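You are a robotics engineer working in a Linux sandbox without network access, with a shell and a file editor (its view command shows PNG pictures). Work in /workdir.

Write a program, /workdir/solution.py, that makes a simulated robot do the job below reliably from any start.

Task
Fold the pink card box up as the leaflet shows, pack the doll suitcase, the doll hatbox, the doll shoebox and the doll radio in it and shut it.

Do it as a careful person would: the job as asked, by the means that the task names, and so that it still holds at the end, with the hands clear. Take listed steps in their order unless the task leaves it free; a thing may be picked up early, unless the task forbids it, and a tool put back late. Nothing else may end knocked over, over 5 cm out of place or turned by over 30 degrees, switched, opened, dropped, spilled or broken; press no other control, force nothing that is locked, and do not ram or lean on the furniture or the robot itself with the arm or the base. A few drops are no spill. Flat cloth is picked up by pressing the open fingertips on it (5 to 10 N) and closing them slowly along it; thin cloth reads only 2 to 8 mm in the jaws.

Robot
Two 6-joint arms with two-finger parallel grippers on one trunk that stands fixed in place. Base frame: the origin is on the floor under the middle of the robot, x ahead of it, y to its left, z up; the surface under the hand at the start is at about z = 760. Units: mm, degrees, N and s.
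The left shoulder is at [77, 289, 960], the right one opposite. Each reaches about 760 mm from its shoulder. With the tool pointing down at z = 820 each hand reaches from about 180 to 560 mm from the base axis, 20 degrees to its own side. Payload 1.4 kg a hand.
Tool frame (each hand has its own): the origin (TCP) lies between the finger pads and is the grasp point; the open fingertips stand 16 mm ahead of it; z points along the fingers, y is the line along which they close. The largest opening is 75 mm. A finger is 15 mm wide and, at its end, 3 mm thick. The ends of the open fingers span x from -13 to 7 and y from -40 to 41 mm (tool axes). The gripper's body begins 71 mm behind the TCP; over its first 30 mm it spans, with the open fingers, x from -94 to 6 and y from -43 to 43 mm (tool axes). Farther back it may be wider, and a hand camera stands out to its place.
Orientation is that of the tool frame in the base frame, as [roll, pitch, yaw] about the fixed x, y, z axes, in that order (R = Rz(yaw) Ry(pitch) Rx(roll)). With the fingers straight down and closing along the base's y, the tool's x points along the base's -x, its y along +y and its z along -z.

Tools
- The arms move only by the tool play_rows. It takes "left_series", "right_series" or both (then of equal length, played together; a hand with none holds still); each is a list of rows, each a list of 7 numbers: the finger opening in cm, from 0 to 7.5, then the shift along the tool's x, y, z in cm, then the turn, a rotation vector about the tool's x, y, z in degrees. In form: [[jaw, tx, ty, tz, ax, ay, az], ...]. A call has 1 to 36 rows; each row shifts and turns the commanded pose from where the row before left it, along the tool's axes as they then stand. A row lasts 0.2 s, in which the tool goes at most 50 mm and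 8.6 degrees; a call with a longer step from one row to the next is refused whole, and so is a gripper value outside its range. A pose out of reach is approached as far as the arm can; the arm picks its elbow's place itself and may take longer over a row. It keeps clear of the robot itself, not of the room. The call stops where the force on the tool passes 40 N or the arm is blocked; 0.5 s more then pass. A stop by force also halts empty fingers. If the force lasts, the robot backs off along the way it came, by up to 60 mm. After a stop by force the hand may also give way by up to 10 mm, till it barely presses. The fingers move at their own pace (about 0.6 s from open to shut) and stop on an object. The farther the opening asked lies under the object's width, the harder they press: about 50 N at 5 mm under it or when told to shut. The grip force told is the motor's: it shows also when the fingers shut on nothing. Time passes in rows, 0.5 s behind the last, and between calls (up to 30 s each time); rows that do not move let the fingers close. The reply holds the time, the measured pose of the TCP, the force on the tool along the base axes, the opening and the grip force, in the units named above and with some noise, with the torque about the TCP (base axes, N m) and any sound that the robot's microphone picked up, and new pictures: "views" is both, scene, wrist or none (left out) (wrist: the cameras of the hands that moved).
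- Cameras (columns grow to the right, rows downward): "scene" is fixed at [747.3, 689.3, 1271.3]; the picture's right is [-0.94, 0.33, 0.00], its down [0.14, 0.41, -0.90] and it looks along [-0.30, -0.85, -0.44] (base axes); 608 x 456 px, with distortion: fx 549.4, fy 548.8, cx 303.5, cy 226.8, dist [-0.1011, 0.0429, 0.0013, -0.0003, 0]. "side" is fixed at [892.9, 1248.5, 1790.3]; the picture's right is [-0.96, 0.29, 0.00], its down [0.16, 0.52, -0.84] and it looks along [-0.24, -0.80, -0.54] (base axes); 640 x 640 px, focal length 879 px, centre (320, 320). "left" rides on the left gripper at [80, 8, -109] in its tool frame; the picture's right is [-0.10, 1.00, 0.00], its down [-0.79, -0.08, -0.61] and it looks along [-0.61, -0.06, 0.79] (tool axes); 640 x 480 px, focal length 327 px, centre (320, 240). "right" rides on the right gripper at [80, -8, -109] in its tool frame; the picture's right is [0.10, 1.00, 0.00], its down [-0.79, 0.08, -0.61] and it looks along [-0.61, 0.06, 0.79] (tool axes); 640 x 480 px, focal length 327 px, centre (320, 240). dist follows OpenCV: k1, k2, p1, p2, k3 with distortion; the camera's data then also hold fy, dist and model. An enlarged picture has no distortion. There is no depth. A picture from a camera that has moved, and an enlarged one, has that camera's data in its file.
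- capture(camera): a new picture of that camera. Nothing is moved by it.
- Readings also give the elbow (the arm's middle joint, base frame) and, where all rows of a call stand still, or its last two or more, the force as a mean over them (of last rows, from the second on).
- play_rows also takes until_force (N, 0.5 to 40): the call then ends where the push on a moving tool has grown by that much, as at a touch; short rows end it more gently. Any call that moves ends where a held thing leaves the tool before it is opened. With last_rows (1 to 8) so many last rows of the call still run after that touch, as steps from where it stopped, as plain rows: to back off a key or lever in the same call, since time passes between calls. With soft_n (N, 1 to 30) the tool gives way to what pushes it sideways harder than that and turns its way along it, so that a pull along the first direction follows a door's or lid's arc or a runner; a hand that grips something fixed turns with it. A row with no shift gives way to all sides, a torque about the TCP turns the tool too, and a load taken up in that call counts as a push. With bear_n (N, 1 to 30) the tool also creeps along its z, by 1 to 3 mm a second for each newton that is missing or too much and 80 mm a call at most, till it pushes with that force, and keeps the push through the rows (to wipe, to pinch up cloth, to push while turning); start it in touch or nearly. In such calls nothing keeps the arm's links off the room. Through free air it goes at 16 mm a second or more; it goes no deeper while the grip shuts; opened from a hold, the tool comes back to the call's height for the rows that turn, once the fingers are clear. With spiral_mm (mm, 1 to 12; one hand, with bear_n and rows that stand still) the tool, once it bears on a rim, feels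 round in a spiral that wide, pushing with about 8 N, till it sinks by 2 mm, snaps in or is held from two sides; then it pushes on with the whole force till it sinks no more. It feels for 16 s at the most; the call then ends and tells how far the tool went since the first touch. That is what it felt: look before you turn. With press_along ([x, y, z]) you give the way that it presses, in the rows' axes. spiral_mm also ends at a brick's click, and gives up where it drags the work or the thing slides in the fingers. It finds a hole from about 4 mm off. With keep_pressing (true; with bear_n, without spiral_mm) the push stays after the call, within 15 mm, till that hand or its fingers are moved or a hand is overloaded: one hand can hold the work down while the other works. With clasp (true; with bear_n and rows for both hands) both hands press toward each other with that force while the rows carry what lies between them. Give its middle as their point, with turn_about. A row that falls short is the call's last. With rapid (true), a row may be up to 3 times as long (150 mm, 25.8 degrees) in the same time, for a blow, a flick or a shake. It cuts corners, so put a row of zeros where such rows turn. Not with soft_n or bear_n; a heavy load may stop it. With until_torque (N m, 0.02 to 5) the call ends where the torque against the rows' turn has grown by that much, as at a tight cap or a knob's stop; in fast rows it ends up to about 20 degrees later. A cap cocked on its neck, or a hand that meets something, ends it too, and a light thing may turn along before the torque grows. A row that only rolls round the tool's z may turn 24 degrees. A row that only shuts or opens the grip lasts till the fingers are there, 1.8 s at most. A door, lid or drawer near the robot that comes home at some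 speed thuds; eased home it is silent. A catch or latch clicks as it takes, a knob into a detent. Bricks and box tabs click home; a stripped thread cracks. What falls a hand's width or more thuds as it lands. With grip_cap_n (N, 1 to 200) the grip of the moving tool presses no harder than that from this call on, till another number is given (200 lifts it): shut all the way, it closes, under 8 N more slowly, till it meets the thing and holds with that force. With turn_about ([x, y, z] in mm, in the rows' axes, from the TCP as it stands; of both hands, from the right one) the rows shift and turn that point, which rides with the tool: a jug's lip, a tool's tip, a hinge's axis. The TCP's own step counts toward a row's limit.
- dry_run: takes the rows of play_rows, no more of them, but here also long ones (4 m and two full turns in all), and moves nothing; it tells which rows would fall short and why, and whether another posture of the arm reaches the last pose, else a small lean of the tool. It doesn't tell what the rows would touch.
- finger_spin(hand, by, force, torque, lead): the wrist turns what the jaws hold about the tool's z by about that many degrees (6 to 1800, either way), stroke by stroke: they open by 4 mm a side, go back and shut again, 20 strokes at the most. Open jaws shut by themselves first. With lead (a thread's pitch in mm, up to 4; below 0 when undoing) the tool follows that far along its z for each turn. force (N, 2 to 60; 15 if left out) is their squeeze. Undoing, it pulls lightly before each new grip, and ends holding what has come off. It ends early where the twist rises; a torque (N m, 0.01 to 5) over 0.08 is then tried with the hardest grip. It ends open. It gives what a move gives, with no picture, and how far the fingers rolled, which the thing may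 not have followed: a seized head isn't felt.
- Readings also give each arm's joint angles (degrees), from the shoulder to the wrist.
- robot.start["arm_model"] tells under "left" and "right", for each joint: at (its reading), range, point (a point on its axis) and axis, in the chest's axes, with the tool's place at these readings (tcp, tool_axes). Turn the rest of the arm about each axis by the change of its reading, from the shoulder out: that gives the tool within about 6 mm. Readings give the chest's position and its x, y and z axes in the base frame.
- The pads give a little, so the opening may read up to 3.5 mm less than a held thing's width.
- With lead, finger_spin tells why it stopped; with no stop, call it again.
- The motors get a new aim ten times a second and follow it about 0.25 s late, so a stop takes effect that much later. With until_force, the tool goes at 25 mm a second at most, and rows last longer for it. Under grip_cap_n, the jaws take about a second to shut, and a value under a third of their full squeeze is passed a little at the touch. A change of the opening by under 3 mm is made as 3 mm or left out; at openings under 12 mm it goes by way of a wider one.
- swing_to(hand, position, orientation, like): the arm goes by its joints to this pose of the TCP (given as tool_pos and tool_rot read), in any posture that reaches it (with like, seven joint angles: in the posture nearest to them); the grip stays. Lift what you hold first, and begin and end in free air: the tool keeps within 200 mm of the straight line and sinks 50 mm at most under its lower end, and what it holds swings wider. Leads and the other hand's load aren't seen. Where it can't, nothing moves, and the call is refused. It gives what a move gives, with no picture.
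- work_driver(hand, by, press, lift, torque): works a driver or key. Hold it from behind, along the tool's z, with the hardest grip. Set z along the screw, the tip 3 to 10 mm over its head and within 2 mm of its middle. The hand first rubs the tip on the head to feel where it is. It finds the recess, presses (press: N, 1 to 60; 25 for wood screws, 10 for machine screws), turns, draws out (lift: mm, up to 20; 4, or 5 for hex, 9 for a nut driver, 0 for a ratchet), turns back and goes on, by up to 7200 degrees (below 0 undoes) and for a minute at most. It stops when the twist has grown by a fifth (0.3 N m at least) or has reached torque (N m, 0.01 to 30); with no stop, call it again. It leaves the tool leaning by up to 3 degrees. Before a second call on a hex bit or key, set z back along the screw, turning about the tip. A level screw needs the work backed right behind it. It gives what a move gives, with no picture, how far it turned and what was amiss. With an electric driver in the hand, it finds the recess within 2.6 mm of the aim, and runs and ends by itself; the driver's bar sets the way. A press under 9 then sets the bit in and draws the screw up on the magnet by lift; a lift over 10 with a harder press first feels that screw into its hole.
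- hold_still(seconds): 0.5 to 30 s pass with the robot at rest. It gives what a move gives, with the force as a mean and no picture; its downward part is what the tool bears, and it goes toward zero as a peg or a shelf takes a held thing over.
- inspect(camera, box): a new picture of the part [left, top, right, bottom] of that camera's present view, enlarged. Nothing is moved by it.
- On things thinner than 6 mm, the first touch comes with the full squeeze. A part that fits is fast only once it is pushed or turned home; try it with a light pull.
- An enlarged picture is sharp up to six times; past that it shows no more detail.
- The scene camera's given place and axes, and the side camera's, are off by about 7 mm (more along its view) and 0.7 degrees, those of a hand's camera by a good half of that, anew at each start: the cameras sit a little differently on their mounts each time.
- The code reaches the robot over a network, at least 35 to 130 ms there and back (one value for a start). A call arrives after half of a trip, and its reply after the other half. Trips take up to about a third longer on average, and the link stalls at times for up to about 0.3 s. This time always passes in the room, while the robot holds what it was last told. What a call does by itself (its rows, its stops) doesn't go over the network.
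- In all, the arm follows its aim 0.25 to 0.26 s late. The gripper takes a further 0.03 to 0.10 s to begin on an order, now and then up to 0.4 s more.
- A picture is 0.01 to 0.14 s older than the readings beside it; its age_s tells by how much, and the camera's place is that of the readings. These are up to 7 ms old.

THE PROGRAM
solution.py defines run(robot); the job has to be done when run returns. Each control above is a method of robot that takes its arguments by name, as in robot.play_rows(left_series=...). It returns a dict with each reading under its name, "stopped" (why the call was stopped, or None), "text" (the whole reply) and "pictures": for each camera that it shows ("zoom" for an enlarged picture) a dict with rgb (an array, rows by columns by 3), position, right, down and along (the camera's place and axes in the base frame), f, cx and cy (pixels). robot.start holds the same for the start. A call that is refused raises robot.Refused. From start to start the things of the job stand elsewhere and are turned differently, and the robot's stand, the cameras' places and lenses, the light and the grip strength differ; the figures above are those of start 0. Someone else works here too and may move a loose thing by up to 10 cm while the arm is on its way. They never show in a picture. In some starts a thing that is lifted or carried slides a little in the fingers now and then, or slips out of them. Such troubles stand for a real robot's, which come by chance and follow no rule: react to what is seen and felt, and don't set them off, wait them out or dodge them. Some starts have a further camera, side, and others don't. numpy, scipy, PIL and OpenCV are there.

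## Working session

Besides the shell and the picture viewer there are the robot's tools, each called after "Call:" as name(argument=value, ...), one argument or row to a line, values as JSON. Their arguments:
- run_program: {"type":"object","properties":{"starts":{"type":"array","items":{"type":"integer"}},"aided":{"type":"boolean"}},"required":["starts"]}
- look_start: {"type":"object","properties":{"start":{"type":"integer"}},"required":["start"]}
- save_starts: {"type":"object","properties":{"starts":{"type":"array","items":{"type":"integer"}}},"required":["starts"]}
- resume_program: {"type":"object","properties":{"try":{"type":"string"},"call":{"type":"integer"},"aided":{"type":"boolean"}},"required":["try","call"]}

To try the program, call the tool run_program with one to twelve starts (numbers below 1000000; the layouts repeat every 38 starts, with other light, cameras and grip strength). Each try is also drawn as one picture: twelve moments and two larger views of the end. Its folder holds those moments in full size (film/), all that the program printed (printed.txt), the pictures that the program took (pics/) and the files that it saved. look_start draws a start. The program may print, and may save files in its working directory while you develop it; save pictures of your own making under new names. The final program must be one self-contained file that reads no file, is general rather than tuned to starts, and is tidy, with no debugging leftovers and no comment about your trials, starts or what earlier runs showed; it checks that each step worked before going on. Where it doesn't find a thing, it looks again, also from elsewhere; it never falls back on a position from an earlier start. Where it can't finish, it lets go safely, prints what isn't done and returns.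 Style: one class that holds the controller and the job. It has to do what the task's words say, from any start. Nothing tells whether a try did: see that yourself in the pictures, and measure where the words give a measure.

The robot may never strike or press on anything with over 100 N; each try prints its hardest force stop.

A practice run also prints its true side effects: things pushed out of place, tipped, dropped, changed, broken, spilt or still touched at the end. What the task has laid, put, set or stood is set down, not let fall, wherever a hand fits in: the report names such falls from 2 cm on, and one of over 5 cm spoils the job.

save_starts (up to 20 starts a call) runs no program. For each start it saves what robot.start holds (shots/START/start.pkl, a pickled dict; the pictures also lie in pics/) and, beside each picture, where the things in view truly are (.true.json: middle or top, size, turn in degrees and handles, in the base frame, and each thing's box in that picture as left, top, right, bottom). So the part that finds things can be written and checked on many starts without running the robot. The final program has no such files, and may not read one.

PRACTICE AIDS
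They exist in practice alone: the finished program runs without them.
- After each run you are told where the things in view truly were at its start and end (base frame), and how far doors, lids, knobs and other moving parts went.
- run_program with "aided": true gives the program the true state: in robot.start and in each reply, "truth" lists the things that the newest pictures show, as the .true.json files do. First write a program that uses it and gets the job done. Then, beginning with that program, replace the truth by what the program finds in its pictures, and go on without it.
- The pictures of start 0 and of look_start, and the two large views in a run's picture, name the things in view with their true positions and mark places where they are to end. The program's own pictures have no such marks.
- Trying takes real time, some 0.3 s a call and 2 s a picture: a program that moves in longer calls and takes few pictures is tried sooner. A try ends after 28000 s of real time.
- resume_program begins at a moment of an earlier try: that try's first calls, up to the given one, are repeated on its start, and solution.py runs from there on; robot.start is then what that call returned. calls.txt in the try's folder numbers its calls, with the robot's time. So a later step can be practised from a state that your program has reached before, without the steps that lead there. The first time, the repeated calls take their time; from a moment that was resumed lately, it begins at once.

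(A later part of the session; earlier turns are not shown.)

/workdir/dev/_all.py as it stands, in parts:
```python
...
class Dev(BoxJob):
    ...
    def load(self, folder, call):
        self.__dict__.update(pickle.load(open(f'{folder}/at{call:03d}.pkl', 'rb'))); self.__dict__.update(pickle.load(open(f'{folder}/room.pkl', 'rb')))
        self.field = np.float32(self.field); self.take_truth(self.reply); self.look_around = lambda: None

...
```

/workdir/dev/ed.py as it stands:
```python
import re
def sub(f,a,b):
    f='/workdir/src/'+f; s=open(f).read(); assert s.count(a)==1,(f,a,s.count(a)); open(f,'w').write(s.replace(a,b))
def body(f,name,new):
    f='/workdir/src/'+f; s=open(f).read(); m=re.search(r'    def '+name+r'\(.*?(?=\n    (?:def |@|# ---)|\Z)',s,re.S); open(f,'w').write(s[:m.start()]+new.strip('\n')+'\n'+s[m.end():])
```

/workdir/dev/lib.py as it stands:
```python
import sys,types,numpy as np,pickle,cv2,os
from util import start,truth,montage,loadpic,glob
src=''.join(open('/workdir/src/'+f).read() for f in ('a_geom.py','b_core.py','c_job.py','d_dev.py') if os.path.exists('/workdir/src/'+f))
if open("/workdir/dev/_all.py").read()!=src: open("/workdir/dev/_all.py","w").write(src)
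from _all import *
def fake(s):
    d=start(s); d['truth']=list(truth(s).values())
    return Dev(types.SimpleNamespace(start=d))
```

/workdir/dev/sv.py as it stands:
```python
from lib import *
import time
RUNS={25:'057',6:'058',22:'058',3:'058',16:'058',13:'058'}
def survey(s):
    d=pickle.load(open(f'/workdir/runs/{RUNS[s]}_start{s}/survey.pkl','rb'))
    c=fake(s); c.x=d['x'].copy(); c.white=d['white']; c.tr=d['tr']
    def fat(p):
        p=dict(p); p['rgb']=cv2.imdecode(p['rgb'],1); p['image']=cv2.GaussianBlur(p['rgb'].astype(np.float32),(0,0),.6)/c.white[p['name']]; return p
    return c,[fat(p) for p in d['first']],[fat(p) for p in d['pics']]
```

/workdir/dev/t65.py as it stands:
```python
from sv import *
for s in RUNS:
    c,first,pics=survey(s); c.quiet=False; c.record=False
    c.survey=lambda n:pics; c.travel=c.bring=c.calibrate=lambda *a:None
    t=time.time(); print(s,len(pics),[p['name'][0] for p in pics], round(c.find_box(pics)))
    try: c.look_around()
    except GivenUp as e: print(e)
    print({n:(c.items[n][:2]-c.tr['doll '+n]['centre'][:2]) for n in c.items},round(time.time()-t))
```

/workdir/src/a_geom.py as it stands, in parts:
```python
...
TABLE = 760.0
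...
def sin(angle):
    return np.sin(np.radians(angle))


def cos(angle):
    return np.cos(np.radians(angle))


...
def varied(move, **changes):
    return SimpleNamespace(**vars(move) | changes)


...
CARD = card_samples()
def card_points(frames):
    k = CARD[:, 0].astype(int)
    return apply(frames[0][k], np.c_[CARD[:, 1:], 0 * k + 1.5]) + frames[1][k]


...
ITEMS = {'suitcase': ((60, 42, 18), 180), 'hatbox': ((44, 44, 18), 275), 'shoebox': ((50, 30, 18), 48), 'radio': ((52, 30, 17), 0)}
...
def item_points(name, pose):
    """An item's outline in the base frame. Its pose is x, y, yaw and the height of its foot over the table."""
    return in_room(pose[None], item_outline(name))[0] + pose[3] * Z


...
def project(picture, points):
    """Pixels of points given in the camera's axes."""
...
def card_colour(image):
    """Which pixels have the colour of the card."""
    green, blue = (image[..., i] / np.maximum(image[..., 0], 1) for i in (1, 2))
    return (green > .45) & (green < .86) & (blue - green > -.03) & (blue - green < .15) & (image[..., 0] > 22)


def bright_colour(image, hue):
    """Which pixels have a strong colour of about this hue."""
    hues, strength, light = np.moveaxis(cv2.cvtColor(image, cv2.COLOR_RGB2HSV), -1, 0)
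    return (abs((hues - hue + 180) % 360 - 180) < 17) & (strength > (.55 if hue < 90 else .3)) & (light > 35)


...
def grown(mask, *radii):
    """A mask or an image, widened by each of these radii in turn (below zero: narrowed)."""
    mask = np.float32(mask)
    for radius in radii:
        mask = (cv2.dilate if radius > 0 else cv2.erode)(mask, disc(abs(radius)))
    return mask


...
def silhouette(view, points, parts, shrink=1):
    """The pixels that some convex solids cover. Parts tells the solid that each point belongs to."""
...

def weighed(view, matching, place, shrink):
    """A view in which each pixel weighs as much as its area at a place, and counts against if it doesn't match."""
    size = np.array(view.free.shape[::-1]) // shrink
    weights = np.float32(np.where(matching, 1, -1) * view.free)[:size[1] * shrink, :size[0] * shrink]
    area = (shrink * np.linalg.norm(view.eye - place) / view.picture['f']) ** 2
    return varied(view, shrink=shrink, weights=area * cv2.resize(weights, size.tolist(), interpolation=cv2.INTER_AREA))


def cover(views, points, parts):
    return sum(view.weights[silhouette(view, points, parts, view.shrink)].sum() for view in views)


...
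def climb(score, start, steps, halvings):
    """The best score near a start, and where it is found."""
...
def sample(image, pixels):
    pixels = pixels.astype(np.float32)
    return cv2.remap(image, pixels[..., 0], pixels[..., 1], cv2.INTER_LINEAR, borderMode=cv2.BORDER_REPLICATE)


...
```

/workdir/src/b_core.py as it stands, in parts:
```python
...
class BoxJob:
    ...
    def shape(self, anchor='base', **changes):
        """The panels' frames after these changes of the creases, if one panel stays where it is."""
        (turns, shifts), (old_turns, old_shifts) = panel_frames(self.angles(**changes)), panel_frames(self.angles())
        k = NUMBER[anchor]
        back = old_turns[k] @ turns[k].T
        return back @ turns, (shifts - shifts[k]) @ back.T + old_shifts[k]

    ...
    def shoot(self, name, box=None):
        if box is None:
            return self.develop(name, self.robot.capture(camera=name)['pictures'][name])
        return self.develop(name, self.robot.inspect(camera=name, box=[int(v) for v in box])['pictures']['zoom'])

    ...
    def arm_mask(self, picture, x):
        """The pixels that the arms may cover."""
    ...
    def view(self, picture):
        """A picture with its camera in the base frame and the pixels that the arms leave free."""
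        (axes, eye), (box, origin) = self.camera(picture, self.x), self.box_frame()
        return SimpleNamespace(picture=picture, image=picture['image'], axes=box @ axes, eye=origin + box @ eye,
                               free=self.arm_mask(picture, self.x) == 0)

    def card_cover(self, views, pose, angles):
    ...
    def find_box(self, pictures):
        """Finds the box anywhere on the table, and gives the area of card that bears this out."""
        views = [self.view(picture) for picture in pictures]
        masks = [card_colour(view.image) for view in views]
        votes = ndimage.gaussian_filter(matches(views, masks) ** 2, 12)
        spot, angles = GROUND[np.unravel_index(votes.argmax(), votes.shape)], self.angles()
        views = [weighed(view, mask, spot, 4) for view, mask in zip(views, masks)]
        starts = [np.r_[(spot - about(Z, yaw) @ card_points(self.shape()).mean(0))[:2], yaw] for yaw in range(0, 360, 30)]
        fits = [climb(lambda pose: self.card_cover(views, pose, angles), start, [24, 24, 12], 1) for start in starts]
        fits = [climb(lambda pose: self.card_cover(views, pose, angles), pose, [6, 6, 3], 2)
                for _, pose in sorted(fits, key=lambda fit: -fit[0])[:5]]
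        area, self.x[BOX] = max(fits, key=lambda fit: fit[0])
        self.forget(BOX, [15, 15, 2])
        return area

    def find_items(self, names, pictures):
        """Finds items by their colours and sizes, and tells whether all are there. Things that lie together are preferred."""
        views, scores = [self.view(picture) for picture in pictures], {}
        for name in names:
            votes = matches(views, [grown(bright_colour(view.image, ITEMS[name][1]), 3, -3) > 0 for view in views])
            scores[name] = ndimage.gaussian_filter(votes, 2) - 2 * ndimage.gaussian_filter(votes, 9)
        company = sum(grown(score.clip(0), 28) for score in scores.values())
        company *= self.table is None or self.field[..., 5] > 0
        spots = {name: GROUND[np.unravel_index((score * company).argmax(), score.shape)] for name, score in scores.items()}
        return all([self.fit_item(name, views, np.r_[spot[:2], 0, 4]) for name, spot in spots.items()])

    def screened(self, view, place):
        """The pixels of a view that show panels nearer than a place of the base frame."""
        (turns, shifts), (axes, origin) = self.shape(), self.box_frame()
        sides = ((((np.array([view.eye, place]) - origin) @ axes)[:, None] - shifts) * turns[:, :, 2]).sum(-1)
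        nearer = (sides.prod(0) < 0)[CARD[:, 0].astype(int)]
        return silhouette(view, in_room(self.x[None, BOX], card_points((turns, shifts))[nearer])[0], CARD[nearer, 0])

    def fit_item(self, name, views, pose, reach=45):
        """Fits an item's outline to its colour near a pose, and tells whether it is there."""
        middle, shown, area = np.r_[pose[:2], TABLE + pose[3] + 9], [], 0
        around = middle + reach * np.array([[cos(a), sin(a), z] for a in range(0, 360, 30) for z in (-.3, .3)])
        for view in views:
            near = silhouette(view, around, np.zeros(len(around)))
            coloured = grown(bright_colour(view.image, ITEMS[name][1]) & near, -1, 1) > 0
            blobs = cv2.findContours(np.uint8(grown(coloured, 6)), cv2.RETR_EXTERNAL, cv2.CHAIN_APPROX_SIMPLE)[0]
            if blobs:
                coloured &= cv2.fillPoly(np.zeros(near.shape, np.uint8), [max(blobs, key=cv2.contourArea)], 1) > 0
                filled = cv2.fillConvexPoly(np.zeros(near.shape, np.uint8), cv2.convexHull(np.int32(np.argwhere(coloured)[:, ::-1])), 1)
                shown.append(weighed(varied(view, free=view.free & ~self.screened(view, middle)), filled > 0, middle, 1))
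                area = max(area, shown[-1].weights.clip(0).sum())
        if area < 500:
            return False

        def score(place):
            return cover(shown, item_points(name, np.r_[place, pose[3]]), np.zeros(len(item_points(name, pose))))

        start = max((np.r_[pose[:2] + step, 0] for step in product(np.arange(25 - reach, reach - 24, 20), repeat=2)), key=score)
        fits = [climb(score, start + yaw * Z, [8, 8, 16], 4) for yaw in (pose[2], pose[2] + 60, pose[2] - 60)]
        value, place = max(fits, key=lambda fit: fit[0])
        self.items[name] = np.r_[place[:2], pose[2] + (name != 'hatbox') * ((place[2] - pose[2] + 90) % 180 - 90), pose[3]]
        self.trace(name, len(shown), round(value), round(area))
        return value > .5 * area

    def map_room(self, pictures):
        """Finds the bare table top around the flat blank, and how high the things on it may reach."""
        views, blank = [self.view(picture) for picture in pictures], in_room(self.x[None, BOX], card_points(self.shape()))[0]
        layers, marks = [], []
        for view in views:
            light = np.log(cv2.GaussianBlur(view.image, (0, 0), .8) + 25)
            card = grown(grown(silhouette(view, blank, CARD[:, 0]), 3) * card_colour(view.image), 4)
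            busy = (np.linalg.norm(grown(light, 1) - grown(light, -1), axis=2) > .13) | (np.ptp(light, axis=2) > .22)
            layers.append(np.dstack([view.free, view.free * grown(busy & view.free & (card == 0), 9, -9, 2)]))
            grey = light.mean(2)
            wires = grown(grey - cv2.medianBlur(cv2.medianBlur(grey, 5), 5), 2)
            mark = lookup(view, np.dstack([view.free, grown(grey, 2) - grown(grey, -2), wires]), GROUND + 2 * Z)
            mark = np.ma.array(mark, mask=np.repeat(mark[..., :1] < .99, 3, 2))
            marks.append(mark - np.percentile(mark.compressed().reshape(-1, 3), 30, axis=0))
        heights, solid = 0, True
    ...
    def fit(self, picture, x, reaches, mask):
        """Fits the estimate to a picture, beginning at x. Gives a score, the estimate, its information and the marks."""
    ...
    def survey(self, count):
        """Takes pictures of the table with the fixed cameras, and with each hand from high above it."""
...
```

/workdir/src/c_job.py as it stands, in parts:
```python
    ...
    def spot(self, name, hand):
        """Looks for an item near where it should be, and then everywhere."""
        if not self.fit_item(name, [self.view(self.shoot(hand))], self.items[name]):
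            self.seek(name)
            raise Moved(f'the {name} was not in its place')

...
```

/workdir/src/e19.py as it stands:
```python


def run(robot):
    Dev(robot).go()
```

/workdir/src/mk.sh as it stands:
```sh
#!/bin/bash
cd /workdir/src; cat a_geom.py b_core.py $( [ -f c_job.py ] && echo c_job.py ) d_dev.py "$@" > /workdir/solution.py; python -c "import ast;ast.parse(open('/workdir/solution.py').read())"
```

View /workdir/m1.png

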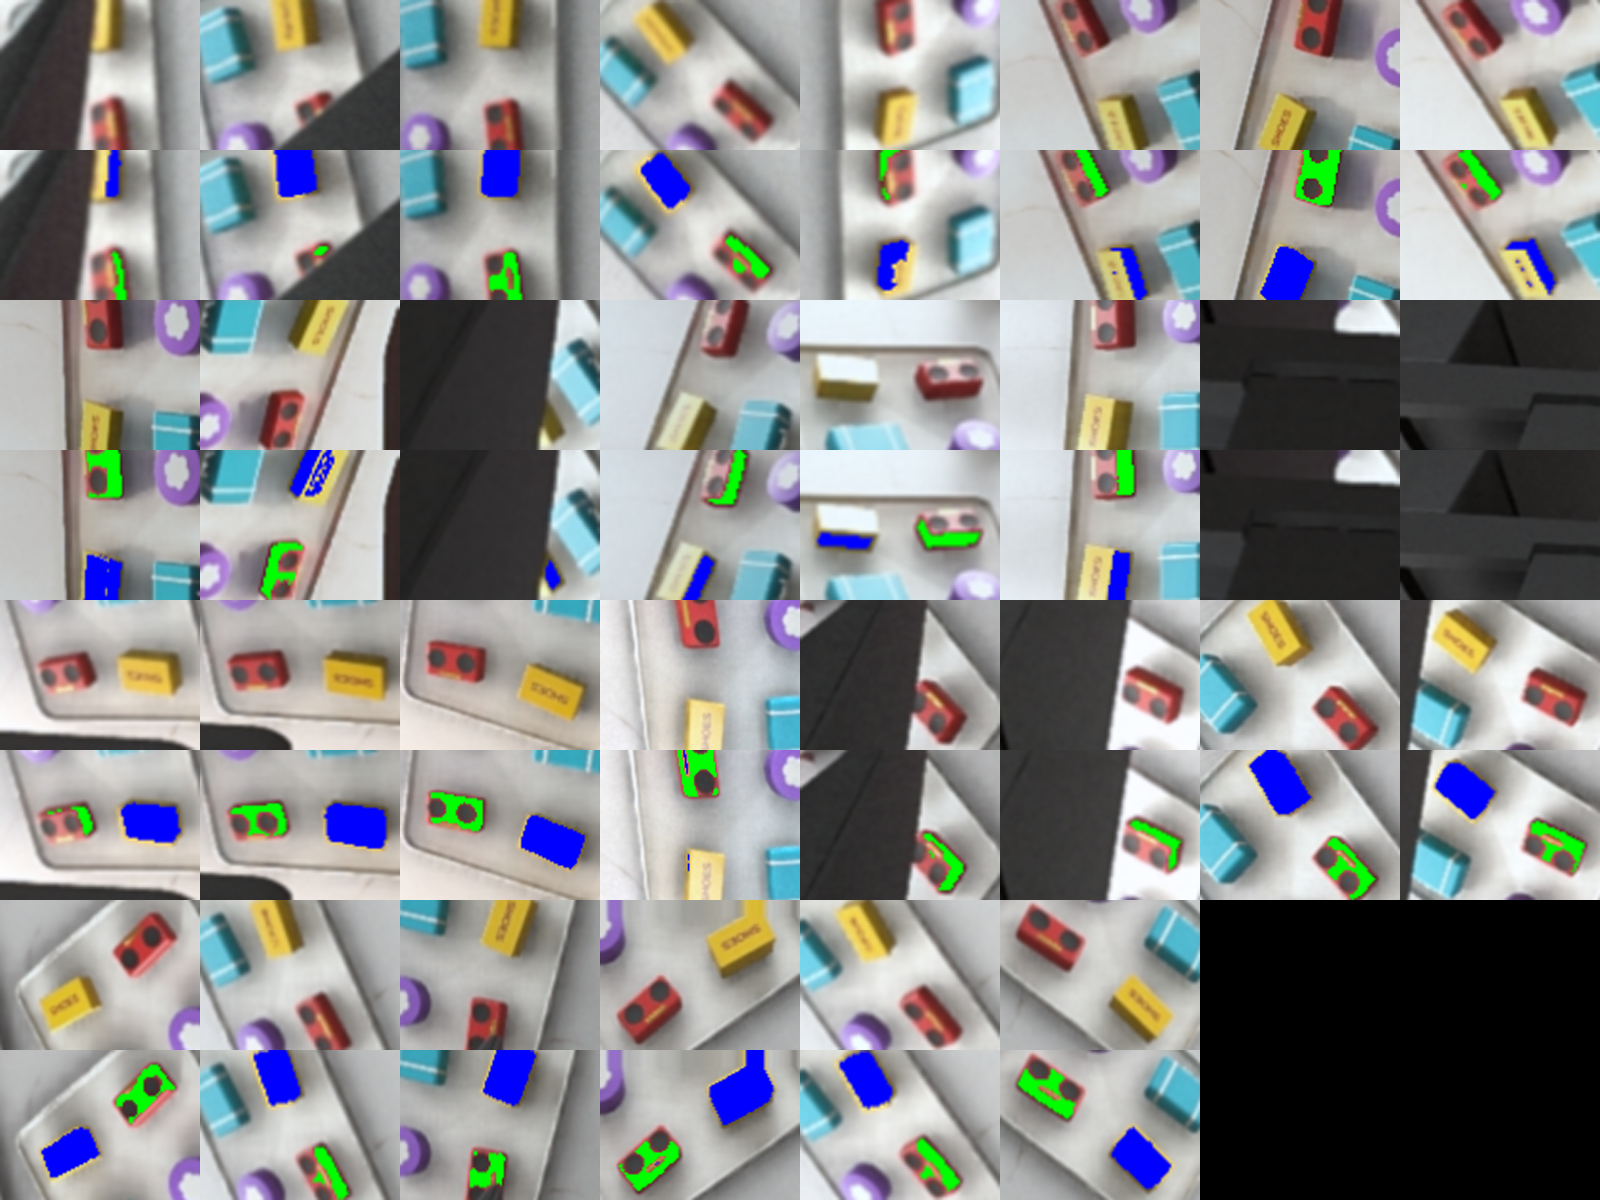

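```bash
cd /workdir/dev; python - <<'E'
from ed import *
sub('a_geom.py','''def bright_colour(image, hue):
    """Which pixels have a strong colour of about this hue."""
    hues, strength, light = np.moveaxis(cv2.cvtColor(image, cv2.COLOR_RGB2HSV), -1, 0)
    return (abs((hues - hue + 180) % 360 - 180) < 17) & (strength > (.55 if hue < 90 else .3)) & (light > 35)
''','''def tinted(image, hue, card):
    """Which pixels have about this hue. Where the card shows, a red has to be stronger than its pink."""
    hues, strength, light = np.moveaxis(cv2.cvtColor(image, cv2.COLOR_RGB2HSV), -1, 0)
    return (abs((hues - hue + 180) % 360 - 180) < 17) & (strength > np.where(card * (hue < 20), .55, .2)) & (light > 35)
''')
sub('a_geom.py','''def weighed(view, matching, place, shrink):
    """A view in which each pixel weighs as much as its area at a place, and counts against if it doesn't match."""
    size = np.array(view.free.shape[::-1]) // shrink
    weights = np.float32(np.where(matching, 1, -1) * view.free)''','''def weighed(view, votes, place, shrink):
    """A view in which each pixel's vote weighs as much as its area at a place."""
    size = np.array(view.free.shape[::-1]) // shrink
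    weights = np.float32(votes * view.free)''')
sub('b_core.py',"weighed(view, mask, spot, 4)","weighed(view, 2 * mask - 1, spot, 4)")
sub('b_core.py',"""        return SimpleNamespace(picture=picture, image=picture['image'], axes=box @ axes, eye=origin + box @ eye,
                               free=self.arm_mask(picture, self.x) == 0)
""","""        view = SimpleNamespace(picture=picture, image=picture['image'], axes=box @ axes, eye=origin + box @ eye,
                               free=self.arm_mask(picture, self.x) == 0)
        return varied(view, card=grown(silhouette(view, card_points(self.shape()) @ box.T + origin, CARD[:, 0]), 3))
""")
sub('b_core.py',"grown(grown(silhouette(view, blank, CARD[:, 0]), 3) * card_colour(view.image), 4)","grown(view.card * card_colour(view.image), 4)")
sub('b_core.py',"grown(bright_colour(view.image, ITEMS[name][1]), 3, -3)","grown(tinted(view.image, ITEMS[name][1], view.card), 3, -3)")
sub('b_core.py',"A picture with its camera in the base frame and the pixels that the arms leave free.","A picture with its camera in the base frame, the pixels that the arms leave free and those of the card.")
body('b_core.py','fit_item','''
    def fit_item(self, name, views, pose, reach=45):
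        """Fits an item to its colour and to the edges of its top near a pose, and tells whether it is there."""
        middle, shown = np.r_[pose[:2], TABLE + pose[3] + 9], []
        around = middle + reach * np.array([[cos(a), sin(a), z] for a in range(0, 360, 30) for z in (-.3, .3)])
        for view in views:
            coloured = grown(tinted(view.image, ITEMS[name][1], view.card) & silhouette(view, around, 0 * around[:, 0]), -1, 1) > 0
            blobs = cv2.findContours(np.uint8(grown(coloured, 6)), cv2.RETR_EXTERNAL, cv2.CHAIN_APPROX_SIMPLE)[0]
            if blobs:
                coloured &= cv2.fillPoly(0 * np.uint8(coloured), [max(blobs, key=cv2.contourArea)], 1) > 0
                filled = cv2.fillConvexPoly(0 * np.uint8(coloured), cv2.convexHull(np.int32(np.argwhere(coloured)[:, ::-1])), 1)
                view = varied(view, free=view.free & ~self.screened(view, middle))
                light = np.log(view.image + 25)
                edges = np.minimum(np.linalg.norm(grown(light, 1) - grown(light, -1), axis=2), .2) * view.free
                edges = cv2.GaussianBlur(edges, (0, 0), view.picture['f'] / np.linalg.norm(view.eye - middle))
                shown.append(varied(weighed(view, 1.4 * filled - .4, middle, 1), edges=edges))
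        if max((view.weights.clip(0).sum() for view in shown), default=0) < 400:
            return False

        def score(place):
            points = item_points(name, np.r_[place, pose[3]])
            return cover(shown, points, 0 * points[:, 0]) + \\
                sum(5000 * sample(view.edges, project(view.picture, (points[None, 1::2] - view.eye) @ view.axes)).mean() for view in shown)

        start = max((np.r_[pose[:2] + step, 0] for step in product(np.arange(25 - reach, reach - 24, 10), repeat=2)), key=score)
        _, place = max((climb(score, start + yaw * Z, [8, 8, 16], 3) for yaw in pose[2] + np.arange(-45, 91, 45)), key=lambda fit: fit[0])
        self.items[name] = np.r_[place[:2], pose[2] + (name != 'hatbox') * ((place[2] - pose[2] + 90) % 180 - 90), pose[3]]
        return True
''')
sub('c_job.py',"""        if not self.fit_item(name, [self.view(self.shoot(hand))], self.items[name]):
""","""        views = [self.view(self.shoot(hand))]
        if not any(self.fit_item(name, views, self.items[name], reach) for reach in (45, 130)):
""")
E
cat > t67.py <<'E'
from sv import *
keep=pickle.load(open('/tmp/sv6.pkl','rb'))
for s in RUNS:
    c,first,pics=survey(s); c.record=False; c.trace=lambda *a:None; c.x,c.P,_=keep[s]; t=time.time()
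    ok=c.find_items(ITEMS,pics); tr={n:np.r_[c.tr['doll '+n]['centre'][:2],c.tr['doll '+n]['yaw']] for n in ITEMS}
    off={n:(c.items[n][:3]-tr[n]+90)%180-90 for n in ITEMS}; m=np.mean(list(off.values()),0)*[1,1,0]
    print(s,ok,m,[off[n]-m for n in ITEMS],round(time.time()-t,1))
    its=dict(c.items); errs=[]
    for p in pics:
        v=c.view(p)
        for n in ITEMS:
            pts=item_points(n,its[n]); q=(pts-v.eye)@v.axes; u=project(p,q)
            if q[:,2].min()<50 or q[:,2].max()>620 or (u<3).any() or u[:,0].max()>600 or u[:,1].max()>450 or not v.free[np.int32(u[:,1]),np.int32(u[:,0])].all(): continue
            ok=c.fit_item(n,[v],its[n]+[6,-5,10,0]); errs.append(abs((c.items[n]-its[n]+90)%180-90)[:3]*[1,1,n!='hatbox'] if ok else [99,99,99])
    errs=np.array(errs); print('   single',len(errs),np.percentile(errs,[50,90,100],axis=0).ravel())
E
python t67.py
```

```text
25 True [-2.5 -1.8  0. ] [array([ 0.5, -2.2, -1. ]), array([-0.5,  0.8, 21. ]), array([1.5, 0.8, 1. ]), array([-1.5,  0.8,  2. ])] 4.4
   single 14 [1.5 1.  1.  3.  1.7 4.4 4.  3.  7. ]
6 True [ 7.2 -1.8  0. ] [array([0.8, 1.8, 0. ]), array([-2.2, -2.2, 50. ]), array([ 0.8, -0.2,  1. ]), array([0.8, 0.8, 0. ])] 4.1
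   single 17 [ 1.   2.   1.   5.8  5.   3.6  9.   5.  72. ]
22 True [-5.2  3.8  0. ] [array([1.2, 1.2, 0. ]), array([-0.8, -0.8, 41. ]), array([ 0.2, -0.8, -1. ]), array([-0.8,  0.2,  2. ])] 3.9
   single 8 [3.  5.5 0.  4.9 9.  2.3 7.  9.  3. ]
3 True [-0.2 -4.5 -0. ] [array([-3.8,  0.5, -3. ]), array([  1.2,  -1.5, -56. ]), array([ 0.2,  0.5, -1. ]), array([ 2.2,  0.5, -1. ])] 3.3
   single 20 [1.  2.  1.5 2.  5.  3.2 2.  6.  5. ]
16 True [14.2 -7.5 -0. ] [array([ 2.8, -2.5,  3. ]), array([  0.8,   3.5, -18. ]), array([-1.2, -0.5, -1. ]), array([-2.2, -0.5,  8. ])] 2.8
   single 15 [ 2.   9.   2.   5.  11.6 10.6  5.  15.  15. ]
13 True [7.5 1.2 0. ] [array([-1.5, -2.2,  1. ]), array([ 0.5,  0.8, 36. ]), array([0.5, 0.8, 0. ]), array([0.5, 0.8, 2. ])] 4.0
   single 18 [1. 1. 1. 3. 3. 2. 4. 5. 3.]
```

```bash
cd /workdir/dev; sed -i 's/^for s in RUNS:/for s in (25,22):/' t65.py; python t65.py; rm -f log.txt; cd ../src; ./mk.sh e19.py
```

```text
25 16 ['r', 'r', 'r', 'r', 'r', 'r', 'r', 'l', 'l', 'l', 'l', 'l', 'l', 'l', 's', 's'] 1249179
{'suitcase': array([-2., -4.]), 'hatbox': array([-3., -1.]), 'shoebox': array([-1., -1.]), 'radio': array([-4., -1.])} 17
22 16 ['r', 'r', 'r', 'r', 'r', 'r', 'r', 'l', 'l', 'l', 'l', 'l', 'l', 'l', 's', 's'] 1282914
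{'suitcase': array([-4.,  5.]), 'hatbox': array([-6.,  3.]), 'shoebox': array([-5.,  3.]), 'radio': array([-6.,  4.])} 16
```

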